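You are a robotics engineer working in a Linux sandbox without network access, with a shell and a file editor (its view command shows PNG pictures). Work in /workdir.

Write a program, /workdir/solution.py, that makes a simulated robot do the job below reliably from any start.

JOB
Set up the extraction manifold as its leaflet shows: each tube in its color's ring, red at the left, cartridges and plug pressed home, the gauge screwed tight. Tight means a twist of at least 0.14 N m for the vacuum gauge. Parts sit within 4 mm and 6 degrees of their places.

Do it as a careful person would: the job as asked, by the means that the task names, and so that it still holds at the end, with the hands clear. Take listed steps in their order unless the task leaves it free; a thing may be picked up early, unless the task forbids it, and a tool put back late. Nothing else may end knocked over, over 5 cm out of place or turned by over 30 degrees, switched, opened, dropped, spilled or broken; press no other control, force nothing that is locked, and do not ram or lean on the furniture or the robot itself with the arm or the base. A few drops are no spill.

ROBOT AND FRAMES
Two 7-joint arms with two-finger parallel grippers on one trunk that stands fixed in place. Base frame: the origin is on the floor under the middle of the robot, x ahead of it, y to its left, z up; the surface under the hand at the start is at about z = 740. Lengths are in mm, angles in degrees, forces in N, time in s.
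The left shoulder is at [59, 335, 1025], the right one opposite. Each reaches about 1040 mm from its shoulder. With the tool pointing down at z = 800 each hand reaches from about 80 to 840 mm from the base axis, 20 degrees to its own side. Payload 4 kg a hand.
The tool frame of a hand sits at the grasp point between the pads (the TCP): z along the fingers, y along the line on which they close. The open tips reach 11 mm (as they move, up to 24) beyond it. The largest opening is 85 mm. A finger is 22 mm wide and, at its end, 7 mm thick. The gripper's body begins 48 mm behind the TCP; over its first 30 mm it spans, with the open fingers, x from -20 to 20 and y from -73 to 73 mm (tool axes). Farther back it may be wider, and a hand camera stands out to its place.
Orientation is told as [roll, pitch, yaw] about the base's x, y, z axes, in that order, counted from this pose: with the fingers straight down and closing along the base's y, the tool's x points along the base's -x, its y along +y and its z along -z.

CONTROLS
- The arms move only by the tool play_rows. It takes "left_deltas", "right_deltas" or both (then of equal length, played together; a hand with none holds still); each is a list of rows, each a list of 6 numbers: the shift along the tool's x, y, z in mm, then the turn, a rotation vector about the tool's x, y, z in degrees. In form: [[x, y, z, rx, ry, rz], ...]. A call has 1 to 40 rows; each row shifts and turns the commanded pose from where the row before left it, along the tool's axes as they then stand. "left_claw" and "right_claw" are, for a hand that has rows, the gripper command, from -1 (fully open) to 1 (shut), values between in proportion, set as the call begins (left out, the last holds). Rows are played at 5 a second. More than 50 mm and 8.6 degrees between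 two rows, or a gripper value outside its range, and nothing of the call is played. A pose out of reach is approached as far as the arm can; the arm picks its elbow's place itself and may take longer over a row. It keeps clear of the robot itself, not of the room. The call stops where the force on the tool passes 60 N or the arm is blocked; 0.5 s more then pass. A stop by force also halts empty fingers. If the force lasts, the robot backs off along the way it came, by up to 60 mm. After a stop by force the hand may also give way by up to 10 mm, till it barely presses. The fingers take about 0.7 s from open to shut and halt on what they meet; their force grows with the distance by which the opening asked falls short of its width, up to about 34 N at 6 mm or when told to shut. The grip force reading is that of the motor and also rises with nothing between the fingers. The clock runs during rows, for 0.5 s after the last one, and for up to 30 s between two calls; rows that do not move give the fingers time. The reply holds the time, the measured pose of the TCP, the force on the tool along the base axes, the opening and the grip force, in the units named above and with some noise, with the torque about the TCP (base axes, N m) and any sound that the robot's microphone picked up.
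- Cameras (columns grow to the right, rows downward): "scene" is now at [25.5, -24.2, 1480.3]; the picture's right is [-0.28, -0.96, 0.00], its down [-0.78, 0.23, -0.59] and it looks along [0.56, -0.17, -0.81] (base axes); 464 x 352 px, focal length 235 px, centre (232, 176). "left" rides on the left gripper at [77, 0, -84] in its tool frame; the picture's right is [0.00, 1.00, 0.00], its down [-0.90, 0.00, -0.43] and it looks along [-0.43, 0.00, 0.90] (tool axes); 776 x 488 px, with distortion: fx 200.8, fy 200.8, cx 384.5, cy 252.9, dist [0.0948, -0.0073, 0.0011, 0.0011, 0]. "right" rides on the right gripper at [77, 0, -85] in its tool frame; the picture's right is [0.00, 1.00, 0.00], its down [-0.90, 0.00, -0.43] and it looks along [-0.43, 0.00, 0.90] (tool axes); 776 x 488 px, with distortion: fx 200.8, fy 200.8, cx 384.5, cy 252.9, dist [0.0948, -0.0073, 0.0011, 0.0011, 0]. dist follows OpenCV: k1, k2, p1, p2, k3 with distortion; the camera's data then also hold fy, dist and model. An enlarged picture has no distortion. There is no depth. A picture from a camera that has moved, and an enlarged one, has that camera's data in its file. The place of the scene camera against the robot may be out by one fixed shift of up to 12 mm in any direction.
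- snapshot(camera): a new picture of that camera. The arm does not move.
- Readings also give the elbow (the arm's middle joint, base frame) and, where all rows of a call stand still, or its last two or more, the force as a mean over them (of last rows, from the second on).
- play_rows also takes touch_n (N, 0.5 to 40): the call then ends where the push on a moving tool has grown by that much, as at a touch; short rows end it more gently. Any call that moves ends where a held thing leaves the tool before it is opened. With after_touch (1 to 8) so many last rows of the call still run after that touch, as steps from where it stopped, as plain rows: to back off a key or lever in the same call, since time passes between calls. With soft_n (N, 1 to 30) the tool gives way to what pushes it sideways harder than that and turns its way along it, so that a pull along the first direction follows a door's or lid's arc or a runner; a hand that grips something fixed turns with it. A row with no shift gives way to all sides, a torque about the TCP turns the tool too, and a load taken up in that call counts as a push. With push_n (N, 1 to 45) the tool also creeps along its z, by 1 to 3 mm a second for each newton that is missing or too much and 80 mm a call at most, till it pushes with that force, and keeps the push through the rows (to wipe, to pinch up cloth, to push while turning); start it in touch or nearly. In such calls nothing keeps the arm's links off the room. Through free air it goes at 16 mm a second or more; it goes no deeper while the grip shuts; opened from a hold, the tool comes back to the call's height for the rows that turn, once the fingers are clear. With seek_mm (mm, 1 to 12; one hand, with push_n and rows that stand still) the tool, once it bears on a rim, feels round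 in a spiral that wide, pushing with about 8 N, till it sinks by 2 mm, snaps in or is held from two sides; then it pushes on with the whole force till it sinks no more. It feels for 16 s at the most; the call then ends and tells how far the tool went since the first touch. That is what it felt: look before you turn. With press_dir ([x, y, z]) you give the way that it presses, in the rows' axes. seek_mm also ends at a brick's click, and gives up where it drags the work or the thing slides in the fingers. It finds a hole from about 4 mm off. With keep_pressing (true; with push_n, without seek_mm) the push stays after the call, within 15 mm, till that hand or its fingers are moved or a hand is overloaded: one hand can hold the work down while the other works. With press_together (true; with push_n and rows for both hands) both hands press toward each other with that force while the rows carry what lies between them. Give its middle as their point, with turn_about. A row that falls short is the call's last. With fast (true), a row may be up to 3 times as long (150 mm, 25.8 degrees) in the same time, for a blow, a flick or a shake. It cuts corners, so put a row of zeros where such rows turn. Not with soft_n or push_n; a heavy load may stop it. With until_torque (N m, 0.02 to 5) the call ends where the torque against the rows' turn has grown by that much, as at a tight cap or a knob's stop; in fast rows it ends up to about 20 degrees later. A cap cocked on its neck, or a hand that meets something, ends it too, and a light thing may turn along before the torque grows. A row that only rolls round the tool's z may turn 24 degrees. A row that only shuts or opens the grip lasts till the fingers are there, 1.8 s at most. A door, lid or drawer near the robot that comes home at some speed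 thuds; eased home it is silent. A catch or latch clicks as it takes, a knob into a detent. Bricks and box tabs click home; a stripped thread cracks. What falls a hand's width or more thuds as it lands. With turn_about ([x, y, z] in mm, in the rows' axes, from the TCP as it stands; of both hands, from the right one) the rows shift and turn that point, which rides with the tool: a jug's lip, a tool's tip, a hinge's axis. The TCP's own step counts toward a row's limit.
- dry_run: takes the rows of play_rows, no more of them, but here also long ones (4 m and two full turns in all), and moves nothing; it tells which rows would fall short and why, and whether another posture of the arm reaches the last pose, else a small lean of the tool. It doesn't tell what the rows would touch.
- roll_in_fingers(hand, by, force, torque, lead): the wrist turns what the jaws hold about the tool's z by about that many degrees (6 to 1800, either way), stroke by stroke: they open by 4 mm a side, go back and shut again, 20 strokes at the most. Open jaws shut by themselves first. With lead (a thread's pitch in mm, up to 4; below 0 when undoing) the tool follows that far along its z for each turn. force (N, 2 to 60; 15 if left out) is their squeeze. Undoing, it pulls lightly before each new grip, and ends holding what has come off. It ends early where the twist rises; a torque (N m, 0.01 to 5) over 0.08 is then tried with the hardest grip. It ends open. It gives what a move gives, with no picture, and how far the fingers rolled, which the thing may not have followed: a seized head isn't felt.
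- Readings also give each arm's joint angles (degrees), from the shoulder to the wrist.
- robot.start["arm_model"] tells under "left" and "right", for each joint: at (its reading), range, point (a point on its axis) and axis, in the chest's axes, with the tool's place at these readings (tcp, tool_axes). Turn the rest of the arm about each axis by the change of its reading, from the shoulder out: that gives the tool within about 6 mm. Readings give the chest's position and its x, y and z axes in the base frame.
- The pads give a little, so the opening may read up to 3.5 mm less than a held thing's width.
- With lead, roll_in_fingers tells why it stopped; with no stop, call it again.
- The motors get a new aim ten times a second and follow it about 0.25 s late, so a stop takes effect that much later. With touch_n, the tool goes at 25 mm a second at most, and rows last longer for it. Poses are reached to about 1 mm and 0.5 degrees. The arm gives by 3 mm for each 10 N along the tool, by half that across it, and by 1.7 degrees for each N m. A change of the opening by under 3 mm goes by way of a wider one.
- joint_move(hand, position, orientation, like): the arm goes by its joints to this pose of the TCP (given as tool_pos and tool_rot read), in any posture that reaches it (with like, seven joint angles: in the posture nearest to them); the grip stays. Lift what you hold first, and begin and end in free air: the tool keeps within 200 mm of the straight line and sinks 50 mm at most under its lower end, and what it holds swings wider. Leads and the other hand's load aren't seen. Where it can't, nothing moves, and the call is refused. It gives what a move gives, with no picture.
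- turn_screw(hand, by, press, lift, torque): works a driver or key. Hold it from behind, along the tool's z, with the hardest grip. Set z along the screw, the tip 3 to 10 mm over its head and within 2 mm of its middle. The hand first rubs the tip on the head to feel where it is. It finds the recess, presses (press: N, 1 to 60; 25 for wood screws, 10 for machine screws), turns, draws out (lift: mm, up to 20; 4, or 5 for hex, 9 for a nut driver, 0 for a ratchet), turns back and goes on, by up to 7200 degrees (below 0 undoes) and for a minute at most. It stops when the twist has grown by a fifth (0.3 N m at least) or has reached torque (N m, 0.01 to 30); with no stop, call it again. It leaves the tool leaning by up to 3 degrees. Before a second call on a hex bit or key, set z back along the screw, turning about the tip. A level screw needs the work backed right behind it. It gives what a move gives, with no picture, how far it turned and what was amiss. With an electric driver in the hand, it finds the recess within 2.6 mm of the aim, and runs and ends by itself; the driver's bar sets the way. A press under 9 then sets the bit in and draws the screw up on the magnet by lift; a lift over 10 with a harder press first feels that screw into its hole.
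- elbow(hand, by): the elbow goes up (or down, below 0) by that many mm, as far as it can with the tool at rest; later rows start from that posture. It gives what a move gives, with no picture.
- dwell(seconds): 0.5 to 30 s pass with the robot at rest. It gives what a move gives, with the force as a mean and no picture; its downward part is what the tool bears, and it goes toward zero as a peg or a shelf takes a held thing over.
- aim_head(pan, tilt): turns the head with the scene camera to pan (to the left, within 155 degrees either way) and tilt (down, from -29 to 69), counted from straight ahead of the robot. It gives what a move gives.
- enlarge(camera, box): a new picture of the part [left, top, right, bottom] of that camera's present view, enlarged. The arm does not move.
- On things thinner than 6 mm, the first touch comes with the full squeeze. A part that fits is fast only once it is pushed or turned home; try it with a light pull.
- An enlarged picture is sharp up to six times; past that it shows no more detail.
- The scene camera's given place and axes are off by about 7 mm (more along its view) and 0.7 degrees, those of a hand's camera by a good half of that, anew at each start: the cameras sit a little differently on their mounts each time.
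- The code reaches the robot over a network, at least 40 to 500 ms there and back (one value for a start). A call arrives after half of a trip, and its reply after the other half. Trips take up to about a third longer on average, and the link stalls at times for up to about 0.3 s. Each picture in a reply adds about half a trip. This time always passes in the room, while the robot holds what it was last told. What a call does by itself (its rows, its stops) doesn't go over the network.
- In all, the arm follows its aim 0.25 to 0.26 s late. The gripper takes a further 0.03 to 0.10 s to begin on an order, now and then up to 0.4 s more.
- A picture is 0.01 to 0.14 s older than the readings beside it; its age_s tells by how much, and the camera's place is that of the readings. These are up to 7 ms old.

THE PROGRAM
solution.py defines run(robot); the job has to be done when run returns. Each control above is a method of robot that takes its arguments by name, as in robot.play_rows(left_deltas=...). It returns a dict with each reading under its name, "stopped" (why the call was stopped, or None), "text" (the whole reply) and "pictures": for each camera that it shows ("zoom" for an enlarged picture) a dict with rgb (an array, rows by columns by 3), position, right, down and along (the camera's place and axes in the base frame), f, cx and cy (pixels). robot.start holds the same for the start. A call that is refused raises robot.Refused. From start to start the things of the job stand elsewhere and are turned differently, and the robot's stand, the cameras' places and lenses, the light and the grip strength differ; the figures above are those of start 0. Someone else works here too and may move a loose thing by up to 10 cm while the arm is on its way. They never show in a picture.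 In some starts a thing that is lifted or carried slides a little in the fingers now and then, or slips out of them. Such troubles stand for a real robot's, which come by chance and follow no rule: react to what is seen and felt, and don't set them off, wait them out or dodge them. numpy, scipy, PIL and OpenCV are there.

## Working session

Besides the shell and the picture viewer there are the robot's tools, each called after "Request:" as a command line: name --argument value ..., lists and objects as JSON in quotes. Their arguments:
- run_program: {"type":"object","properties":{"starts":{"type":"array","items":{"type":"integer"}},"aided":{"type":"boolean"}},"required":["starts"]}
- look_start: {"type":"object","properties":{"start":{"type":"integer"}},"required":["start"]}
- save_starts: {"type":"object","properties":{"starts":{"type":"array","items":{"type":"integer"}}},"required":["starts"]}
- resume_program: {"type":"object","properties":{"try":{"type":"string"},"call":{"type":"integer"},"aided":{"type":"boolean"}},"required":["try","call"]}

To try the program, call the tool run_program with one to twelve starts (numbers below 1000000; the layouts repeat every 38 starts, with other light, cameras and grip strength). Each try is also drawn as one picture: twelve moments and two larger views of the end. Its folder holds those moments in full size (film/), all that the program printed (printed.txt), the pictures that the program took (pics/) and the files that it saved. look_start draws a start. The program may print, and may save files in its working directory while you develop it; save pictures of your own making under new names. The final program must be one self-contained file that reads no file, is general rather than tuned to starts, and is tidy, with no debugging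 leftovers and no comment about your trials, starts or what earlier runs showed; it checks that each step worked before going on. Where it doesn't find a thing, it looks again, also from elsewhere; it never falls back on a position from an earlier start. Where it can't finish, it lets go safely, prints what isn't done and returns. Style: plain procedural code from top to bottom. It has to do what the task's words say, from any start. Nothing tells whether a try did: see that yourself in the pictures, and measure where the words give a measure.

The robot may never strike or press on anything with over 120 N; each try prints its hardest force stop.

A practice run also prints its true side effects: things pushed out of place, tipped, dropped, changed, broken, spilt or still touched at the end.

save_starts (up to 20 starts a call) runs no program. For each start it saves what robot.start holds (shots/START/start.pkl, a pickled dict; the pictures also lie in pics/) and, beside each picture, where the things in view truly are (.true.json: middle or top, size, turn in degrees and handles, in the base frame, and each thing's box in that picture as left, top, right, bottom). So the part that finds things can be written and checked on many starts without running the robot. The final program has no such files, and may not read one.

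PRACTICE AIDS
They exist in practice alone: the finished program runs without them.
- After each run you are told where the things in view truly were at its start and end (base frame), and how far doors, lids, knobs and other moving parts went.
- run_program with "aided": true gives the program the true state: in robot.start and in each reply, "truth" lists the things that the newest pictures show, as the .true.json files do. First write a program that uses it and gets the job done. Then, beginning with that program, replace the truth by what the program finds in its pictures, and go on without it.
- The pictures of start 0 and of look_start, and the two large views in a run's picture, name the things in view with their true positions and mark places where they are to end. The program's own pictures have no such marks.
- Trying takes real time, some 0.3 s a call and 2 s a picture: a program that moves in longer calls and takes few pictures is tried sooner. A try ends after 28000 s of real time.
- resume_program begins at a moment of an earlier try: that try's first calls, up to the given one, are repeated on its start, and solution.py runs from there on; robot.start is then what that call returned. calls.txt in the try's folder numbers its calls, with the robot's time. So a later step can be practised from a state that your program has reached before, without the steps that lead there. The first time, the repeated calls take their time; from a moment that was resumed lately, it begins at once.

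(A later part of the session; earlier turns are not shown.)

View /tmp/m.png

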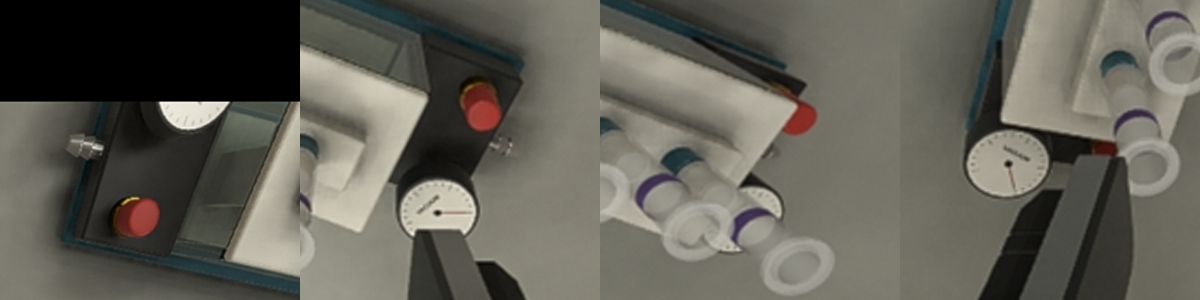

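Request:
run_program --starts '[207,216,217,218,219,220,221,222,223,224,225,226]'

```text
start 207: the program ran to its end; ended at 1101 s after 462 calls; force stops 0; side effects: none; picture: runs/041_start207/film.png
truly, at the start (base frame, mm): glass manifold tank middle [468.0, -109.0, 788.0], turned -14.0 degrees; tube rack middle [466.0, -305.0, 780.0], turned 2.0 degrees; manifold lid middle [670.0, -114.0, 767.0], turned 92.0 degrees; red collection tube middle [605.0, 98.0, 782.0], turned -90.0 degrees; yellow collection tube middle [517.0, 98.0, 782.0], turned -90.0 degrees; green collection tube middle [649.0, 98.0, 782.0], turned -90.0 degrees; blue collection tube middle [561.0, 98.0, 782.0], turned -90.0 degrees; extraction cartridge middle [399.0, 16.0, 749.0], turned 111.0 degrees; extraction cartridge middle [563.0, 52.0, 782.0], turned -90.0 degrees; extraction cartridge middle [568.0, 0.0, 749.0], turned 152.0 degrees; extraction cartridge middle [656.0, 25.0, 752.0], turned -67.0 degrees; vacuum gauge middle [747.0, 101.0, 760.0], turned 89.0 degrees; vent plug middle [733.0, -1.0, 754.0], turned -67.0 degrees; parts holder middle [609.0, 74.0, 756.0], turned -90.0 degrees; manifold leaflet middle [874.0, -120.0, 873.0], turned -90.0 degrees
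truly, at the end (base frame, mm): glass manifold tank middle [468.0, -109.0, 788.0], turned -14.0 degrees; tube rack middle [442.0, -103.0, 794.0], turned -14.0 degrees; manifold lid middle [441.0, -103.0, 844.0], turned 165.0 degrees; red collection tube middle [385.0, -89.0, 795.0], turned -104.0 degrees; yellow collection tube middle [423.0, -99.0, 795.0], turned -58.0 degrees; green collection tube middle [460.0, -107.0, 795.0], turned -148.0 degrees; blue collection tube middle [498.0, -116.0, 795.0], turned -44.0 degrees; extraction cartridge middle [386.0, -88.0, 899.0], turned 7.0 degrees; extraction cartridge middle [497.0, -117.0, 899.0], turned -86.0 degrees; extraction cartridge middle [423.0, -98.0, 899.0], turned -73.0 degrees; extraction cartridge middle [460.0, -108.0, 899.0], turned 10.0 degrees; vacuum gauge middle [566.0, -161.0, 800.0], turned -66.0 degrees; vent plug middle [578.0, -110.0, 796.0], turned -159.0 degrees; cover nut middle [575.0, -672.0, 847.0], turned -90.0 degrees; pump head cover middle [575.0, -730.0, 838.0], turned -90.0 degrees; blue t-shirt middle [468.0, 608.0, 784.0], its own corners (two of the hem, then the upper outer ends) [[562.0, 616.0, 744.0], [457.0, 588.0, 742.0], [548.0, 736.0, 752.0], [537.0, 548.0, 741.0]], the middle of its top edge [357.0, 640.0, 744.0], 12% lying open
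The manifold is set up; the gauge is tight at 0.20 N m.

start 216: the program ran to its end; ended at 934 s after 442 calls; force stops 0; side effects: none; picture: runs/041_start216/film.png
truly, at the start (base frame, mm): glass manifold tank middle [425.0, -149.0, 788.0], turned 15.0 degrees; tube rack middle [607.0, -361.0, 780.0], turned 82.0 degrees; manifold lid middle [691.0, -97.0, 767.0], turned -97.0 degrees; red collection tube middle [605.0, 148.0, 782.0], turned -90.0 degrees; yellow collection tube middle [517.0, 148.0, 782.0], turned -90.0 degrees; green collection tube middle [649.0, 148.0, 782.0], turned -90.0 degrees; blue collection tube middle [561.0, 148.0, 782.0], turned -90.0 degrees; extraction cartridge middle [425.0, 123.0, 749.0], turned 80.0 degrees; extraction cartridge middle [563.0, 102.0, 782.0], turned -90.0 degrees; extraction cartridge middle [478.0, 3.0, 749.0], turned -110.0 degrees; extraction cartridge middle [651.0, 102.0, 782.0], turned -90.0 degrees; vacuum gauge middle [713.0, 235.0, 758.0], turned -2.0 degrees; vent plug middle [665.0, 56.0, 754.0], turned 70.0 degrees; parts holder middle [609.0, 124.0, 756.0], turned -90.0 degrees
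truly, at the end (base frame, mm): glass manifold tank middle [425.0, -149.0, 788.0], turned 15.0 degrees; tube rack middle [398.0, -158.0, 794.0], turned 15.0 degrees; manifold lid middle [398.0, -158.0, 844.0], turned -165.0 degrees; red collection tube middle [342.0, -173.0, 795.0], turned 147.0 degrees; yellow collection tube middle [379.0, -163.0, 795.0], turned -120.0 degrees; green collection tube middle [417.0, -153.0, 795.0], turned -29.0 degrees; blue collection tube middle [453.0, -143.0, 795.0], turned -10.0 degrees; extraction cartridge middle [417.0, -153.0, 899.0], turned -171.0 degrees; extraction cartridge middle [343.0, -173.0, 899.0], turned -59.0 degrees; extraction cartridge middle [380.0, -163.0, 899.0], turned -149.0 degrees; extraction cartridge middle [453.0, -143.0, 899.0], turned -67.0 degrees; vacuum gauge middle [535.0, -146.0, 800.0], turned -175.0 degrees; vent plug middle [521.0, -96.0, 796.0], turned 130.0 degrees; cover nut middle [575.0, -622.0, 847.0], turned -90.0 degrees; pump head cover middle [575.0, -680.0, 838.0], turned -90.0 degrees; rotor spider middle [569.0, -680.0, 833.0], turned -90.0 degrees
Trying again: the rack has slid in the fingers.
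The manifold is set up; the gauge is tight at 0.22 N m.

start 217: the program ran to its end; ended at 981 s after 454 calls; force stops 0; side effects: none; picture: runs/041_start217/film.png
truly, at the start (base frame, mm): glass manifold tank middle [444.0, -112.0, 788.0], turned -162.0 degrees; tube rack middle [514.0, -374.0, 780.0], turned -70.0 degrees; manifold lid middle [665.0, -90.0, 767.0], turned -90.0 degrees; red collection tube middle [605.0, 148.0, 782.0], turned -90.0 degrees; yellow collection tube middle [517.0, 148.0, 782.0], turned -90.0 degrees; green collection tube middle [649.0, 148.0, 782.0], turned -90.0 degrees; blue collection tube middle [561.0, 148.0, 782.0], turned -90.0 degrees; extraction cartridge middle [414.0, 28.0, 749.0], turned -149.0 degrees; extraction cartridge middle [586.0, 97.0, 782.0], turned -122.0 degrees; extraction cartridge middle [619.0, 44.0, 749.0], turned -100.0 degrees; extraction cartridge middle [651.0, 102.0, 782.0], turned -90.0 degrees; vacuum gauge middle [705.0, 167.0, 763.0], turned -139.0 degrees; vent plug middle [735.0, 15.0, 754.0], turned 141.0 degrees; parts holder middle [609.0, 124.0, 756.0], turned -90.0 degrees; manifold leaflet middle [867.0, -187.0, 873.0], turned -88.0 degrees
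truly, at the end (base frame, mm): glass manifold tank middle [444.0, -112.0, 788.0], turned -162.0 degrees; tube rack middle [469.0, -105.0, 794.0], turned -162.0 degrees; manifold lid middle [470.0, -103.0, 844.0], turned -162.0 degrees; red collection tube middle [524.0, -87.0, 795.0], turned -87.0 degrees; yellow collection tube middle [487.0, -100.0, 795.0], turned -116.0 degrees; green collection tube middle [452.0, -111.0, 795.0], turned -11.0 degrees; blue collection tube middle [415.0, -123.0, 795.0], turned 3.0 degrees; extraction cartridge middle [488.0, -97.0, 899.0], turned 171.0 degrees; extraction cartridge middle [416.0, -121.0, 899.0], turned -93.0 degrees; extraction cartridge middle [452.0, -109.0, 899.0], turned -72.0 degrees; extraction cartridge middle [524.0, -85.0, 899.0], turned -76.0 degrees; vacuum gauge middle [334.0, -121.0, 800.0], turned -171.0 degrees; vent plug middle [350.0, -170.0, 796.0], turned 174.0 degrees; cover nut middle [575.0, -622.0, 847.0], turned -90.0 degrees; pump head cover middle [575.0, -680.0, 838.0], turned -90.0 degrees; rotor spider middle [569.0, -680.0, 833.0], turned -90.0 degrees
Trying again: the fingers did not get hold of the cartridge 2.
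The manifold is set up; the gauge is tight at 0.21 N m.

start 218: the program ran to its end; ended at 955 s after 419 calls; force stops 0; side effects: none; picture: runs/041_start218/film.png
truly, at the start (base frame, mm): glass manifold tank middle [499.0, -206.0, 788.0], turned -89.0 degrees; tube rack middle [557.0, -435.0, 780.0], turned 0.0 degrees; manifold lid middle [648.0, -228.0, 767.0], turned -59.0 degrees; red collection tube middle [669.0, 99.0, 782.0], turned -90.0 degrees; yellow collection tube middle [581.0, 99.0, 782.0], turned -90.0 degrees; green collection tube middle [713.0, 99.0, 782.0], turned -90.0 degrees; blue collection tube middle [625.0, 99.0, 782.0], turned -90.0 degrees; extraction cartridge middle [463.0, 22.0, 749.0], turned 17.0 degrees; extraction cartridge middle [627.0, 52.0, 782.0], turned -90.0 degrees; extraction cartridge middle [582.0, -36.0, 749.0], turned 4.0 degrees; extraction cartridge middle [715.0, 53.0, 782.0], turned -90.0 degrees; vacuum gauge middle [795.0, 137.0, 758.0], turned -126.0 degrees; vent plug middle [720.0, 13.0, 754.0], turned -119.0 degrees; parts holder middle [673.0, 75.0, 756.0], turned -90.0 degrees
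truly, at the end (base frame, mm): glass manifold tank middle [499.0, -206.0, 788.0], turned -89.0 degrees; tube rack middle [497.0, -179.0, 794.0], turned -89.0 degrees; manifold lid middle [497.0, -180.0, 844.0], turned -89.0 degrees; red collection tube middle [497.0, -123.0, 795.0], turned -179.0 degrees; yellow collection tube middle [496.0, -160.0, 795.0], turned -133.0 degrees; green collection tube middle [497.0, -199.0, 795.0], turned 0.0 degrees; blue collection tube middle [499.0, -236.0, 795.0], turned -89.0 degrees; extraction cartridge middle [498.0, -237.0, 899.0], turned -180.0 degrees; extraction cartridge middle [496.0, -123.0, 899.0], turned -71.0 degrees; extraction cartridge middle [496.0, -161.0, 901.0], turned -163.0 degrees; extraction cartridge middle [497.0, -199.0, 899.0], turned -61.0 degrees; vacuum gauge middle [475.0, -314.0, 800.0], turned -101.0 degrees; cover nut middle [625.0, -672.0, 847.0], turned -90.0 degrees; blue t-shirt middle [518.0, 608.0, 784.0], its own corners (two of the hem, then the upper outer ends) [[612.0, 616.0, 744.0], [507.0, 588.0, 742.0], [598.0, 736.0, 752.0], [587.0, 548.0, 741.0]], the middle of its top edge [407.0, 640.0, 744.0], 12% lying open; pump head cover middle [625.0, -730.0, 838.0], turned -90.0 degrees; rotor spider middle [619.0, -730.0, 833.0], turned -90.0 degrees
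The manifold is set up; the gauge is tight at 0.21 N m.

start 219: the program ran to its end; ended at 988 s after 424 calls; force stops 0; side effects: none; picture: runs/041_start219/film.png
truly, at the start (base frame, mm): glass manifold tank middle [485.0, -195.0, 788.0], turned 160.0 degrees; tube rack middle [532.0, -470.0, 780.0], turned -148.0 degrees; manifold lid middle [706.0, -227.0, 767.0], turned 94.0 degrees; red collection tube middle [646.0, 96.0, 782.0], turned -92.0 degrees; yellow collection tube middle [558.0, 99.0, 782.0], turned -92.0 degrees; green collection tube middle [690.0, 94.0, 782.0], turned -92.0 degrees; blue collection tube middle [602.0, 97.0, 782.0], turned -92.0 degrees; extraction cartridge middle [491.0, -56.0, 749.0], turned -177.0 degrees; extraction cartridge middle [603.0, 51.0, 782.0], turned -92.0 degrees; extraction cartridge middle [598.0, -32.0, 749.0], turned 142.0 degrees; extraction cartridge middle [707.0, 29.0, 753.0], turned -25.0 degrees; vacuum gauge middle [782.0, 118.0, 760.0], turned -48.0 degrees; vent plug middle [771.0, 15.0, 754.0], turned -83.0 degrees; parts holder middle [650.0, 72.0, 756.0], turned -92.0 degrees
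truly, at the end (base frame, mm): glass manifold tank middle [485.0, -194.0, 788.0], turned 160.0 degrees; tube rack middle [511.0, -204.0, 794.0], turned 160.0 degrees; manifold lid middle [510.0, -205.0, 844.0], turned 160.0 degrees; red collection tube middle [564.0, -224.0, 795.0], turned -113.0 degrees; yellow collection tube middle [528.0, -211.0, 795.0], turned -142.0 degrees; green collection tube middle [493.0, -197.0, 795.0], turned -52.0 degrees; blue collection tube middle [457.0, -183.0, 795.0], turned -38.0 degrees; extraction cartridge middle [456.0, -185.0, 899.0], turned 172.0 degrees; extraction cartridge middle [528.0, -211.0, 899.0], turned -88.0 degrees; extraction cartridge middle [563.0, -224.0, 899.0], turned 170.0 degrees; extraction cartridge middle [492.0, -198.0, 899.0], turned -126.0 degrees; vacuum gauge middle [394.0, -133.0, 800.0], turned -46.0 degrees; vent plug middle [376.0, -182.0, 796.0], turned -148.0 degrees; cover nut middle [625.0, -672.0, 847.0], turned -90.0 degrees; blue t-shirt middle [518.0, 608.0, 784.0], its own corners (two of the hem, then the upper outer ends) [[612.0, 616.0, 744.0], [507.0, 588.0, 742.0], [598.0, 736.0, 752.0], [587.0, 548.0, 741.0]], the middle of its top edge [407.0, 640.0, 744.0], 12% lying open; pump head cover middle [625.0, -730.0, 838.0], turned -90.0 degrees
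The manifold is set up; the gauge is tight at 0.21 N m.

start 220: the program ran to its end; ended at 1077 s after 391 calls; force stops 0; side effects: none; picture: runs/041_start220/film.png
truly, at the start (base frame, mm): glass manifold tank middle [424.0, -107.0, 788.0], turned -162.0 degrees; tube rack middle [616.0, -309.0, 780.0], turned -78.0 degrees; manifold lid middle [650.0, -70.0, 767.0], turned -91.0 degrees; red collection tube middle [620.0, 175.0, 782.0], turned -83.0 degrees; yellow collection tube middle [533.0, 165.0, 782.0], turned -83.0 degrees; green collection tube middle [664.0, 180.0, 782.0], turned -83.0 degrees; blue collection tube middle [577.0, 170.0, 782.0], turned -83.0 degrees; extraction cartridge middle [393.0, 52.0, 749.0], turned -167.0 degrees; extraction cartridge middle [505.0, 43.0, 749.0], turned 7.0 degrees; extraction cartridge middle [628.0, 130.0, 782.0], turned -83.0 degrees; extraction cartridge middle [672.0, 135.0, 782.0], turned -83.0 degrees; vacuum gauge middle [755.0, 220.0, 758.0], turned 17.0 degrees; vent plug middle [692.0, 149.0, 753.0], turned 67.0 degrees; parts holder middle [627.0, 152.0, 756.0], turned -83.0 degrees; manifold leaflet middle [833.0, -177.0, 873.0], turned -95.0 degrees; blue t-shirt middle [468.0, 658.0, 784.0], its own corners (two of the hem, then the upper outer ends) [[562.0, 666.0, 744.0], [457.0, 638.0, 742.0], [548.0, 786.0, 752.0], [537.0, 598.0, 741.0]], the middle of its top edge [357.0, 690.0, 744.0], 12% lying open
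truly, at the end (base frame, mm): glass manifold tank middle [424.0, -107.0, 788.0], turned -162.0 degrees; tube rack middle [448.0, -98.0, 794.0], turned -162.0 degrees; manifold lid middle [715.0, -19.0, 765.0], turned -99.0 degrees; red collection tube middle [502.0, -81.0, 795.0], turned 24.0 degrees; yellow collection tube middle [465.0, -92.0, 795.0], turned -126.0 degrees; green collection tube middle [430.0, -103.0, 795.0], turned -151.0 degrees; blue collection tube middle [394.0, -115.0, 795.0], turned -81.0 degrees; extraction cartridge middle [393.0, 52.0, 749.0], turned -167.0 degrees; extraction cartridge middle [505.0, 43.0, 749.0], turned 7.0 degrees; extraction cartridge middle [628.0, 130.0, 782.0], turned -83.0 degrees; extraction cartridge middle [672.0, 135.0, 782.0], turned -83.0 degrees; vacuum gauge middle [755.0, 220.0, 758.0], turned 17.0 degrees; vent plug middle [692.0, 149.0, 753.0], turned 67.0 degrees; cover nut middle [575.0, -622.0, 847.0], turned -90.0 degrees; pump head cover middle [575.0, -680.0, 838.0], turned -90.0 degrees; rotor spider middle [569.0, -680.0, 833.0], turned -90.0 degrees
Trying again: the lid has slipped out of the fingers.
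Trying again: no grip reaches the fallen lid.
Trying again: no grip reaches the fallen lid.
Trying again: no grip reaches the fallen lid.
Trying again: no grip reaches the fallen lid.
Trying again: no grip reaches the fallen lid.
Trying again: no grip reaches the fallen lid.
Trying again: no grip reaches the fallen lid.
Trying again: no grip reaches the fallen lid.
Trying again: no grip reaches the fallen lid.
Trying again: no grip reaches the fallen lid.
Trying again: no grip reaches the fallen lid.
Trying again: no grip reaches the fallen lid.
Trying again: no grip reaches the fallen lid.
Not done: the lid in its place, the cartridge 1 in its place, the cartridge 2 in its place, the cartridge 3 in its place, the cartridge 4 in its place, the plug in its place, the gauge in its place, the gauge screwed tight.

start 221: the program ran to its end; ended at 1237 s after 494 calls; force stops 0; side effects: none; picture: runs/041_start221/film.png
truly, at the start (base frame, mm): glass manifold tank middle [443.0, -127.0, 788.0], turned 152.0 degrees; tube rack middle [598.0, -399.0, 780.0], turned -7.0 degrees; manifold lid middle [708.0, -75.0, 767.0], turned 109.0 degrees; red collection tube middle [655.0, 148.0, 782.0], turned -90.0 degrees; yellow collection tube middle [567.0, 148.0, 782.0], turned -90.0 degrees; green collection tube middle [699.0, 148.0, 782.0], turned -90.0 degrees; blue collection tube middle [611.0, 148.0, 782.0], turned -90.0 degrees; extraction cartridge middle [448.0, 44.0, 749.0], turned 175.0 degrees; extraction cartridge middle [613.0, 101.0, 782.0], turned -90.0 degrees; extraction cartridge middle [657.0, 102.0, 782.0], turned -90.0 degrees; extraction cartridge middle [701.0, 102.0, 782.0], turned -90.0 degrees; vacuum gauge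 middle [750.0, 208.0, 758.0], turned -55.0 degrees; vent plug middle [726.0, 65.0, 754.0], turned -17.0 degrees; parts holder middle [659.0, 124.0, 756.0], turned -90.0 degrees
truly, at the end (base frame, mm): glass manifold tank middle [442.0, -126.0, 788.0], turned 152.0 degrees; tube rack middle [464.0, -138.0, 794.0], turned 151.0 degrees; manifold lid middle [466.0, -139.0, 844.0], turned 152.0 degrees; red collection tube middle [515.0, -166.0, 795.0], turned -11.0 degrees; yellow collection tube middle [480.0, -148.0, 795.0], turned -164.0 degrees; green collection tube middle [447.0, -128.0, 795.0], turned -74.0 degrees; blue collection tube middle [414.0, -111.0, 795.0], turned -44.0 degrees; extraction cartridge middle [482.0, -148.0, 899.0], turned -28.0 degrees; extraction cartridge middle [415.0, -112.0, 899.0], turned -67.0 degrees; extraction cartridge middle [516.0, -166.0, 899.0], turned -71.0 degrees; extraction cartridge middle [449.0, -130.0, 899.0], turned -85.0 degrees; vacuum gauge middle [360.0, -52.0, 800.0], turned -37.0 degrees; vent plug middle [335.0, -98.0, 796.0], turned -30.0 degrees; cover nut middle [625.0, -622.0, 847.0], turned -90.0 degrees; pump head cover middle [625.0, -680.0, 838.0], turned -90.0 degrees; rotor spider middle [619.0, -680.0, 833.0], turned -90.0 degrees
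Trying again: the fingers did not get hold of the gauge.
Trying again: the gauge is not where it was.
The manifold is set up; the gauge is tight at 0.21 N m.

start 222: the program ran to its end; ended at 1315 s after 511 calls; force stops 0; side effects: none; picture: runs/041_start222/film.png
truly, at the start (base frame, mm): glass manifold tank middle [516.0, -226.0, 788.0], turned 118.0 degrees; tube rack middle [546.0, -434.0, 780.0], turned 16.0 degrees; manifold lid middle [717.0, -248.0, 767.0], turned -98.0 degrees; red collection tube middle [610.0, 16.0, 782.0], turned -82.0 degrees; yellow collection tube middle [522.0, 4.0, 782.0], turned -82.0 degrees; green collection tube middle [653.0, 22.0, 782.0], turned -82.0 degrees; blue collection tube middle [566.0, 10.0, 782.0], turned -82.0 degrees; extraction cartridge middle [531.0, -42.0, 782.0], turned -82.0 degrees; extraction cartridge middle [574.0, -36.0, 782.0], turned -82.0 degrees; extraction cartridge middle [618.0, -29.0, 782.0], turned -82.0 degrees; extraction cartridge middle [675.0, -102.0, 749.0], turned -132.0 degrees; vacuum gauge middle [805.0, 18.0, 758.0], turned -71.0 degrees; vent plug middle [794.0, -143.0, 754.0], turned 70.0 degrees; parts holder middle [617.0, -7.0, 756.0], turned -82.0 degrees
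truly, at the end (base frame, mm): glass manifold tank middle [516.0, -226.0, 788.0], turned 118.0 degrees; tube rack middle [530.0, -249.0, 794.0], turned 118.0 degrees; manifold lid middle [530.0, -250.0, 844.0], turned -61.0 degrees; red collection tube middle [557.0, -300.0, 795.0], turned -114.0 degrees; yellow collection tube middle [539.0, -266.0, 795.0], turned -143.0 degrees; green collection tube middle [521.0, -232.0, 795.0], turned -84.0 degrees; blue collection tube middle [504.0, -200.0, 795.0], turned -69.0 degrees; extraction cartridge middle [557.0, -301.0, 899.0], turned -101.0 degrees; extraction cartridge middle [539.0, -267.0, 899.0], turned -89.0 degrees; extraction cartridge middle [503.0, -201.0, 899.0], turned -77.0 degrees; extraction cartridge middle [521.0, -234.0, 899.0], turned 144.0 degrees; vacuum gauge middle [805.0, 18.0, 758.0], turned -71.0 degrees; vent plug middle [666.0, -112.0, 755.0], turned 123.0 degrees; blue t-shirt middle [518.0, 508.0, 784.0], its own corners (two of the hem, then the upper outer ends) [[612.0, 516.0, 744.0], [507.0, 488.0, 742.0], [598.0, 636.0, 752.0], [587.0, 448.0, 741.0]], the middle of its top edge [407.0, 540.0, 744.0], 12% lying open; cover nut middle [625.0, -772.0, 847.0], turned -90.0 degrees; pump head cover middle [625.0, -830.0, 838.0], turned -90.0 degrees
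Trying again: the plug has slipped out of the fingers.
Trying again: no grip reaches the plug.
Trying again: no grip reaches the plug.
Trying again: no grip reaches the plug.
Trying again: no grip reaches the plug.
Trying again: no grip reaches the plug.
Trying again: no grip reaches the plug.
Trying again: no grip reaches the plug.
Trying again: no grip reaches the plug.
Trying again: no grip reaches the plug.
Trying again: no grip reaches the plug.
Trying again: no grip reaches the plug.
Trying again: no grip reaches the plug.
Trying again: no grip reaches the plug.
Not done: the plug in its place, the gauge in its place, the gauge screwed tight.

start 223: the program ran to its end; ended at 981 s after 447 calls; force stops 0; side effects: none; picture: runs/041_start223/film.png
truly, at the start (base frame, mm): glass manifold tank middle [473.0, -148.0, 788.0], turned -158.0 degrees; tube rack middle [679.0, -349.0, 780.0], turned 59.0 degrees; manifold lid middle [712.0, -125.0, 767.0], turned 89.0 degrees; red collection tube middle [655.0, 148.0, 782.0], turned -90.0 degrees; yellow collection tube middle [567.0, 148.0, 782.0], turned -90.0 degrees; green collection tube middle [699.0, 148.0, 782.0], turned -90.0 degrees; blue collection tube middle [611.0, 148.0, 782.0], turned -90.0 degrees; extraction cartridge middle [493.0, -13.0, 749.0], turned -69.0 degrees; extraction cartridge middle [625.0, 50.0, 751.0], turned 172.0 degrees; extraction cartridge middle [662.0, 34.0, 749.0], turned -14.0 degrees; extraction cartridge middle [706.0, 71.0, 751.0], turned 127.0 degrees; vacuum gauge middle [803.0, 221.0, 758.0], turned 139.0 degrees; vent plug middle [780.0, 72.0, 754.0], turned 11.0 degrees; parts holder middle [659.0, 124.0, 756.0], turned -90.0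 degrees
truly, at the end (base frame, mm): glass manifold tank middle [473.0, -147.0, 788.0], turned -158.0 degrees; tube rack middle [496.0, -137.0, 794.0], turned -158.0 degrees; manifold lid middle [498.0, -138.0, 844.0], turned -158.0 degrees; red collection tube middle [549.0, -116.0, 795.0], turned -67.0 degrees; yellow collection tube middle [514.0, -131.0, 795.0], turned -113.0 degrees; green collection tube middle [479.0, -145.0, 795.0], turned -159.0 degrees; blue collection tube middle [443.0, -159.0, 795.0], turned 38.0 degrees; extraction cartridge middle [550.0, -117.0, 899.0], turned 171.0 degrees; extraction cartridge middle [515.0, -131.0, 899.0], turned -157.0 degrees; extraction cartridge middle [445.0, -160.0, 899.0], turned -144.0 degrees; extraction cartridge middle [480.0, -145.0, 899.0], turned -7.0 degrees; vacuum gauge middle [364.0, -164.0, 800.0], turned 123.0 degrees; vent plug middle [384.0, -212.0, 796.0], turned -13.0 degrees; cover nut middle [625.0, -622.0, 847.0], turned -90.0 degrees; pump head cover middle [625.0, -680.0, 838.0], turned -90.0 degrees; rotor spider middle [619.0, -680.0, 833.0], turned -90.0 degrees
Trying again: the lid is not where it was.
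The manifold is set up; the gauge is tight at 0.19 N m.

start 224: the program ran to its end; ended at 912 s after 423 calls; force stops 0; side effects: none; picture: runs/041_start224/film.png
truly, at the start (base frame, mm): glass manifold tank middle [530.0, -251.0, 788.0], turned 91.0 degrees; tube rack middle [454.0, -501.0, 780.0], turned 16.0 degrees; manifold lid middle [704.0, -272.0, 767.0], turned -68.0 degrees; red collection tube middle [660.0, 9.0, 782.0], turned -88.0 degrees; yellow collection tube middle [572.0, 6.0, 782.0], turned -88.0 degrees; green collection tube middle [704.0, 11.0, 782.0], turned -88.0 degrees; blue collection tube middle [616.0, 8.0, 782.0], turned -88.0 degrees; extraction cartridge middle [432.0, -27.0, 749.0], turned -17.0 degrees; extraction cartridge middle [620.0, -39.0, 782.0], turned -88.0 degrees; extraction cartridge middle [664.0, -36.0, 782.0], turned -88.0 degrees; extraction cartridge middle [715.0, -66.0, 752.0], turned -35.0 degrees; vacuum gauge middle [745.0, 78.0, 758.0], turned 171.0 degrees; vent plug middle [766.0, -1.0, 759.0], turned -61.0 degrees; parts holder middle [665.0, -15.0, 756.0], turned -88.0 degrees; blue t-shirt middle [518.0, 508.0, 784.0], its own corners (two of the hem, then the upper outer ends) [[612.0, 516.0, 744.0], [507.0, 488.0, 742.0], [598.0, 636.0, 752.0], [587.0, 448.0, 741.0]], the middle of its top edge [407.0, 540.0, 744.0], 12% lying open
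truly, at the end (base frame, mm): glass manifold tank middle [529.0, -250.0, 788.0], turned 91.0 degrees; tube rack middle [531.0, -276.0, 794.0], turned 92.0 degrees; manifold lid middle [530.0, -276.0, 844.0], turned -89.0 degrees; yellow collection tube middle [531.0, -296.0, 795.0], turned -131.0 degrees; green collection tube middle [530.0, -258.0, 795.0], turned -131.0 degrees; blue collection tube middle [530.0, -220.0, 795.0], turned -86.0 degrees; extraction cartridge middle [531.0, -295.0, 899.0], turned 89.0 degrees; extraction cartridge middle [532.0, -333.0, 899.0], turned -133.0 degrees; extraction cartridge middle [530.0, -257.0, 899.0], turned -129.0 degrees; extraction cartridge middle [529.0, -219.0, 899.0], turned 61.0 degrees; vacuum gauge middle [552.0, -143.0, 800.0], turned 132.0 degrees; vent plug middle [500.0, -144.0, 796.0], turned -105.0 degrees; blue t-shirt middle [518.0, 508.0, 784.0], its own corners (two of the hem, then the upper outer ends) [[612.0, 516.0, 744.0], [507.0, 488.0, 742.0], [598.0, 636.0, 752.0], [587.0, 448.0, 741.0]], the middle of its top edge [407.0, 540.0, 744.0], 12% lying open; cover nut middle [625.0, -772.0, 847.0], turned -90.0 degrees; pump head cover middle [625.0, -830.0, 838.0], turned -90.0 degrees; rotor spider middle [619.0, -830.0, 833.0], turned -90.0 degrees
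The manifold is set up; the gauge is tight at 0.21 N m.

start 225: the program ran to its end; ended at 931 s after 417 calls; force stops 0; side effects: none; picture: runs/041_start225/film.png
truly, at the start (base frame, mm): glass manifold tank middle [517.0, -299.0, 788.0], turned -87.0 degrees; tube rack middle [679.0, -510.0, 780.0], turned 62.0 degrees; manifold lid middle [677.0, -281.0, 767.0], turned -81.0 degrees; red collection tube middle [655.0, -2.0, 782.0], turned -90.0 degrees; yellow collection tube middle [567.0, -2.0, 782.0], turned -90.0 degrees; green collection tube middle [699.0, -2.0, 782.0], turned -90.0 degrees; blue collection tube middle [611.0, -2.0, 782.0], turned -90.0 degrees; extraction cartridge middle [492.0, -89.0, 749.0], turned -125.0 degrees; extraction cartridge middle [613.0, -48.0, 782.0], turned -90.0 degrees; extraction cartridge middle [657.0, -48.0, 782.0], turned -90.0 degrees; extraction cartridge middle [727.0, -121.0, 749.0], turned -100.0 degrees; vacuum gauge middle [739.0, 47.0, 758.0], turned 22.0 degrees; parts holder middle [659.0, -26.0, 756.0], turned -90.0 degrees; blue t-shirt middle [518.0, 508.0, 784.0], its own corners (two of the hem, then the upper outer ends) [[612.0, 516.0, 744.0], [507.0, 488.0, 742.0], [598.0, 636.0, 752.0], [587.0, 448.0, 741.0]], the middle of its top edge [407.0, 540.0, 744.0], 12% lying open
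truly, at the end (base frame, mm): glass manifold tank middle [517.0, -299.0, 788.0], turned -87.0 degrees; tube rack middle [515.0, -274.0, 794.0], turned -86.0 degrees; manifold lid middle [516.0, -273.0, 844.0], turned -87.0 degrees; red collection tube middle [512.0, -218.0, 795.0], turned -147.0 degrees; yellow collection tube middle [513.0, -256.0, 795.0], turned -131.0 degrees; green collection tube middle [516.0, -293.0, 795.0], turned -131.0 degrees; blue collection tube middle [518.0, -332.0, 795.0], turned -121.0 degrees; extraction cartridge middle [515.0, -254.0, 899.0], turned 179.0 degrees; extraction cartridge middle [517.0, -292.0, 899.0], turned -87.0 degrees; extraction cartridge middle [513.0, -216.0, 900.0], turned -78.0 degrees; extraction cartridge middle [519.0, -330.0, 899.0], turned -178.0 degrees; vacuum gauge middle [497.0, -408.0, 800.0], turned 36.0 degrees; vent plug middle [549.0, -405.0, 796.0], turned 17.0 degrees; blue t-shirt middle [518.0, 508.0, 784.0], its own corners (two of the hem, then the upper outer ends) [[612.0, 516.0, 744.0], [507.0, 488.0, 742.0], [598.0, 636.0, 752.0], [587.0, 448.0, 741.0]], the middle of its top edge [407.0, 540.0, 744.0], 12% lying open; cover nut middle [625.0, -772.0, 847.0], turned -90.0 degrees; pump head cover middle [625.0, -830.0, 838.0], turned -90.0 degrees
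The manifold is set up; the gauge is tight at 0.20 N m.

start 226: the program ran to its end; ended at 987 s after 445 calls; force stops 0; side effects: none; picture: runs/041_start226/film.png
truly, at the start (base frame, mm): glass manifold tank middle [501.0, -231.0, 788.0], turned 135.0 degrees; tube rack middle [674.0, -474.0, 780.0], turned 79.0 degrees; manifold lid middle [733.0, -246.0, 767.0], turned -101.0 degrees; red collection tube middle [648.0, 82.0, 782.0], turned -91.0 degrees; yellow collection tube middle [560.0, 82.0, 782.0], turned -91.0 degrees; green collection tube middle [692.0, 81.0, 782.0], turned -91.0 degrees; blue collection tube middle [604.0, 82.0, 782.0], turned -91.0 degrees; extraction cartridge middle [514.0, 13.0, 749.0], turned 46.0 degrees; extraction cartridge middle [578.0, -61.0, 749.0], turned -70.0 degrees; extraction cartridge middle [650.0, 36.0, 782.0], turned -91.0 degrees; extraction cartridge middle [702.0, -92.0, 749.0], turned -106.0 degrees; vacuum gauge middle [789.0, 100.0, 758.0], turned 44.0 degrees; vent plug middle [769.0, -55.0, 754.0], turned -128.0 degrees; parts holder middle [652.0, 58.0, 756.0], turned -91.0 degrees
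truly, at the end (base frame, mm): glass manifold tank middle [501.0, -230.0, 788.0], turned 135.0 degrees; tube rack middle [520.0, -249.0, 794.0], turned 135.0 degrees; manifold lid middle [520.0, -249.0, 844.0], turned -45.0 degrees; red collection tube middle [560.0, -289.0, 795.0], turned -106.0 degrees; yellow collection tube middle [534.0, -262.0, 795.0], turned -91.0 degrees; green collection tube middle [507.0, -235.0, 795.0], turned -76.0 degrees; blue collection tube middle [480.0, -208.0, 795.0], turned -61.0 degrees; extraction cartridge middle [533.0, -263.0, 899.0], turned 46.0 degrees; extraction cartridge middle [507.0, -236.0, 899.0], turned 166.0 degrees; extraction cartridge middle [560.0, -290.0, 900.0], turned -140.0 degrees; extraction cartridge middle [480.0, -209.0, 899.0], turned -164.0 degrees; vacuum gauge middle [444.0, -136.0, 800.0], turned -47.0 degrees; vent plug middle [407.0, -173.0, 796.0], turned 156.0 degrees; blue t-shirt middle [518.0, 558.0, 784.0], its own corners (two of the hem, then the upper outer ends) [[612.0, 566.0, 744.0], [507.0, 538.0, 742.0], [598.0, 686.0, 752.0], [587.0, 498.0, 741.0]], the middle of its top edge [407.0, 590.0, 744.0], 12% lying open; cover nut middle [625.0, -722.0, 847.0], turned -90.0 degrees; pump head cover middle [625.0, -780.0, 838.0], turned -90.0 degrees
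The manifold is set up; the gauge is tight at 0.26 N m.
```

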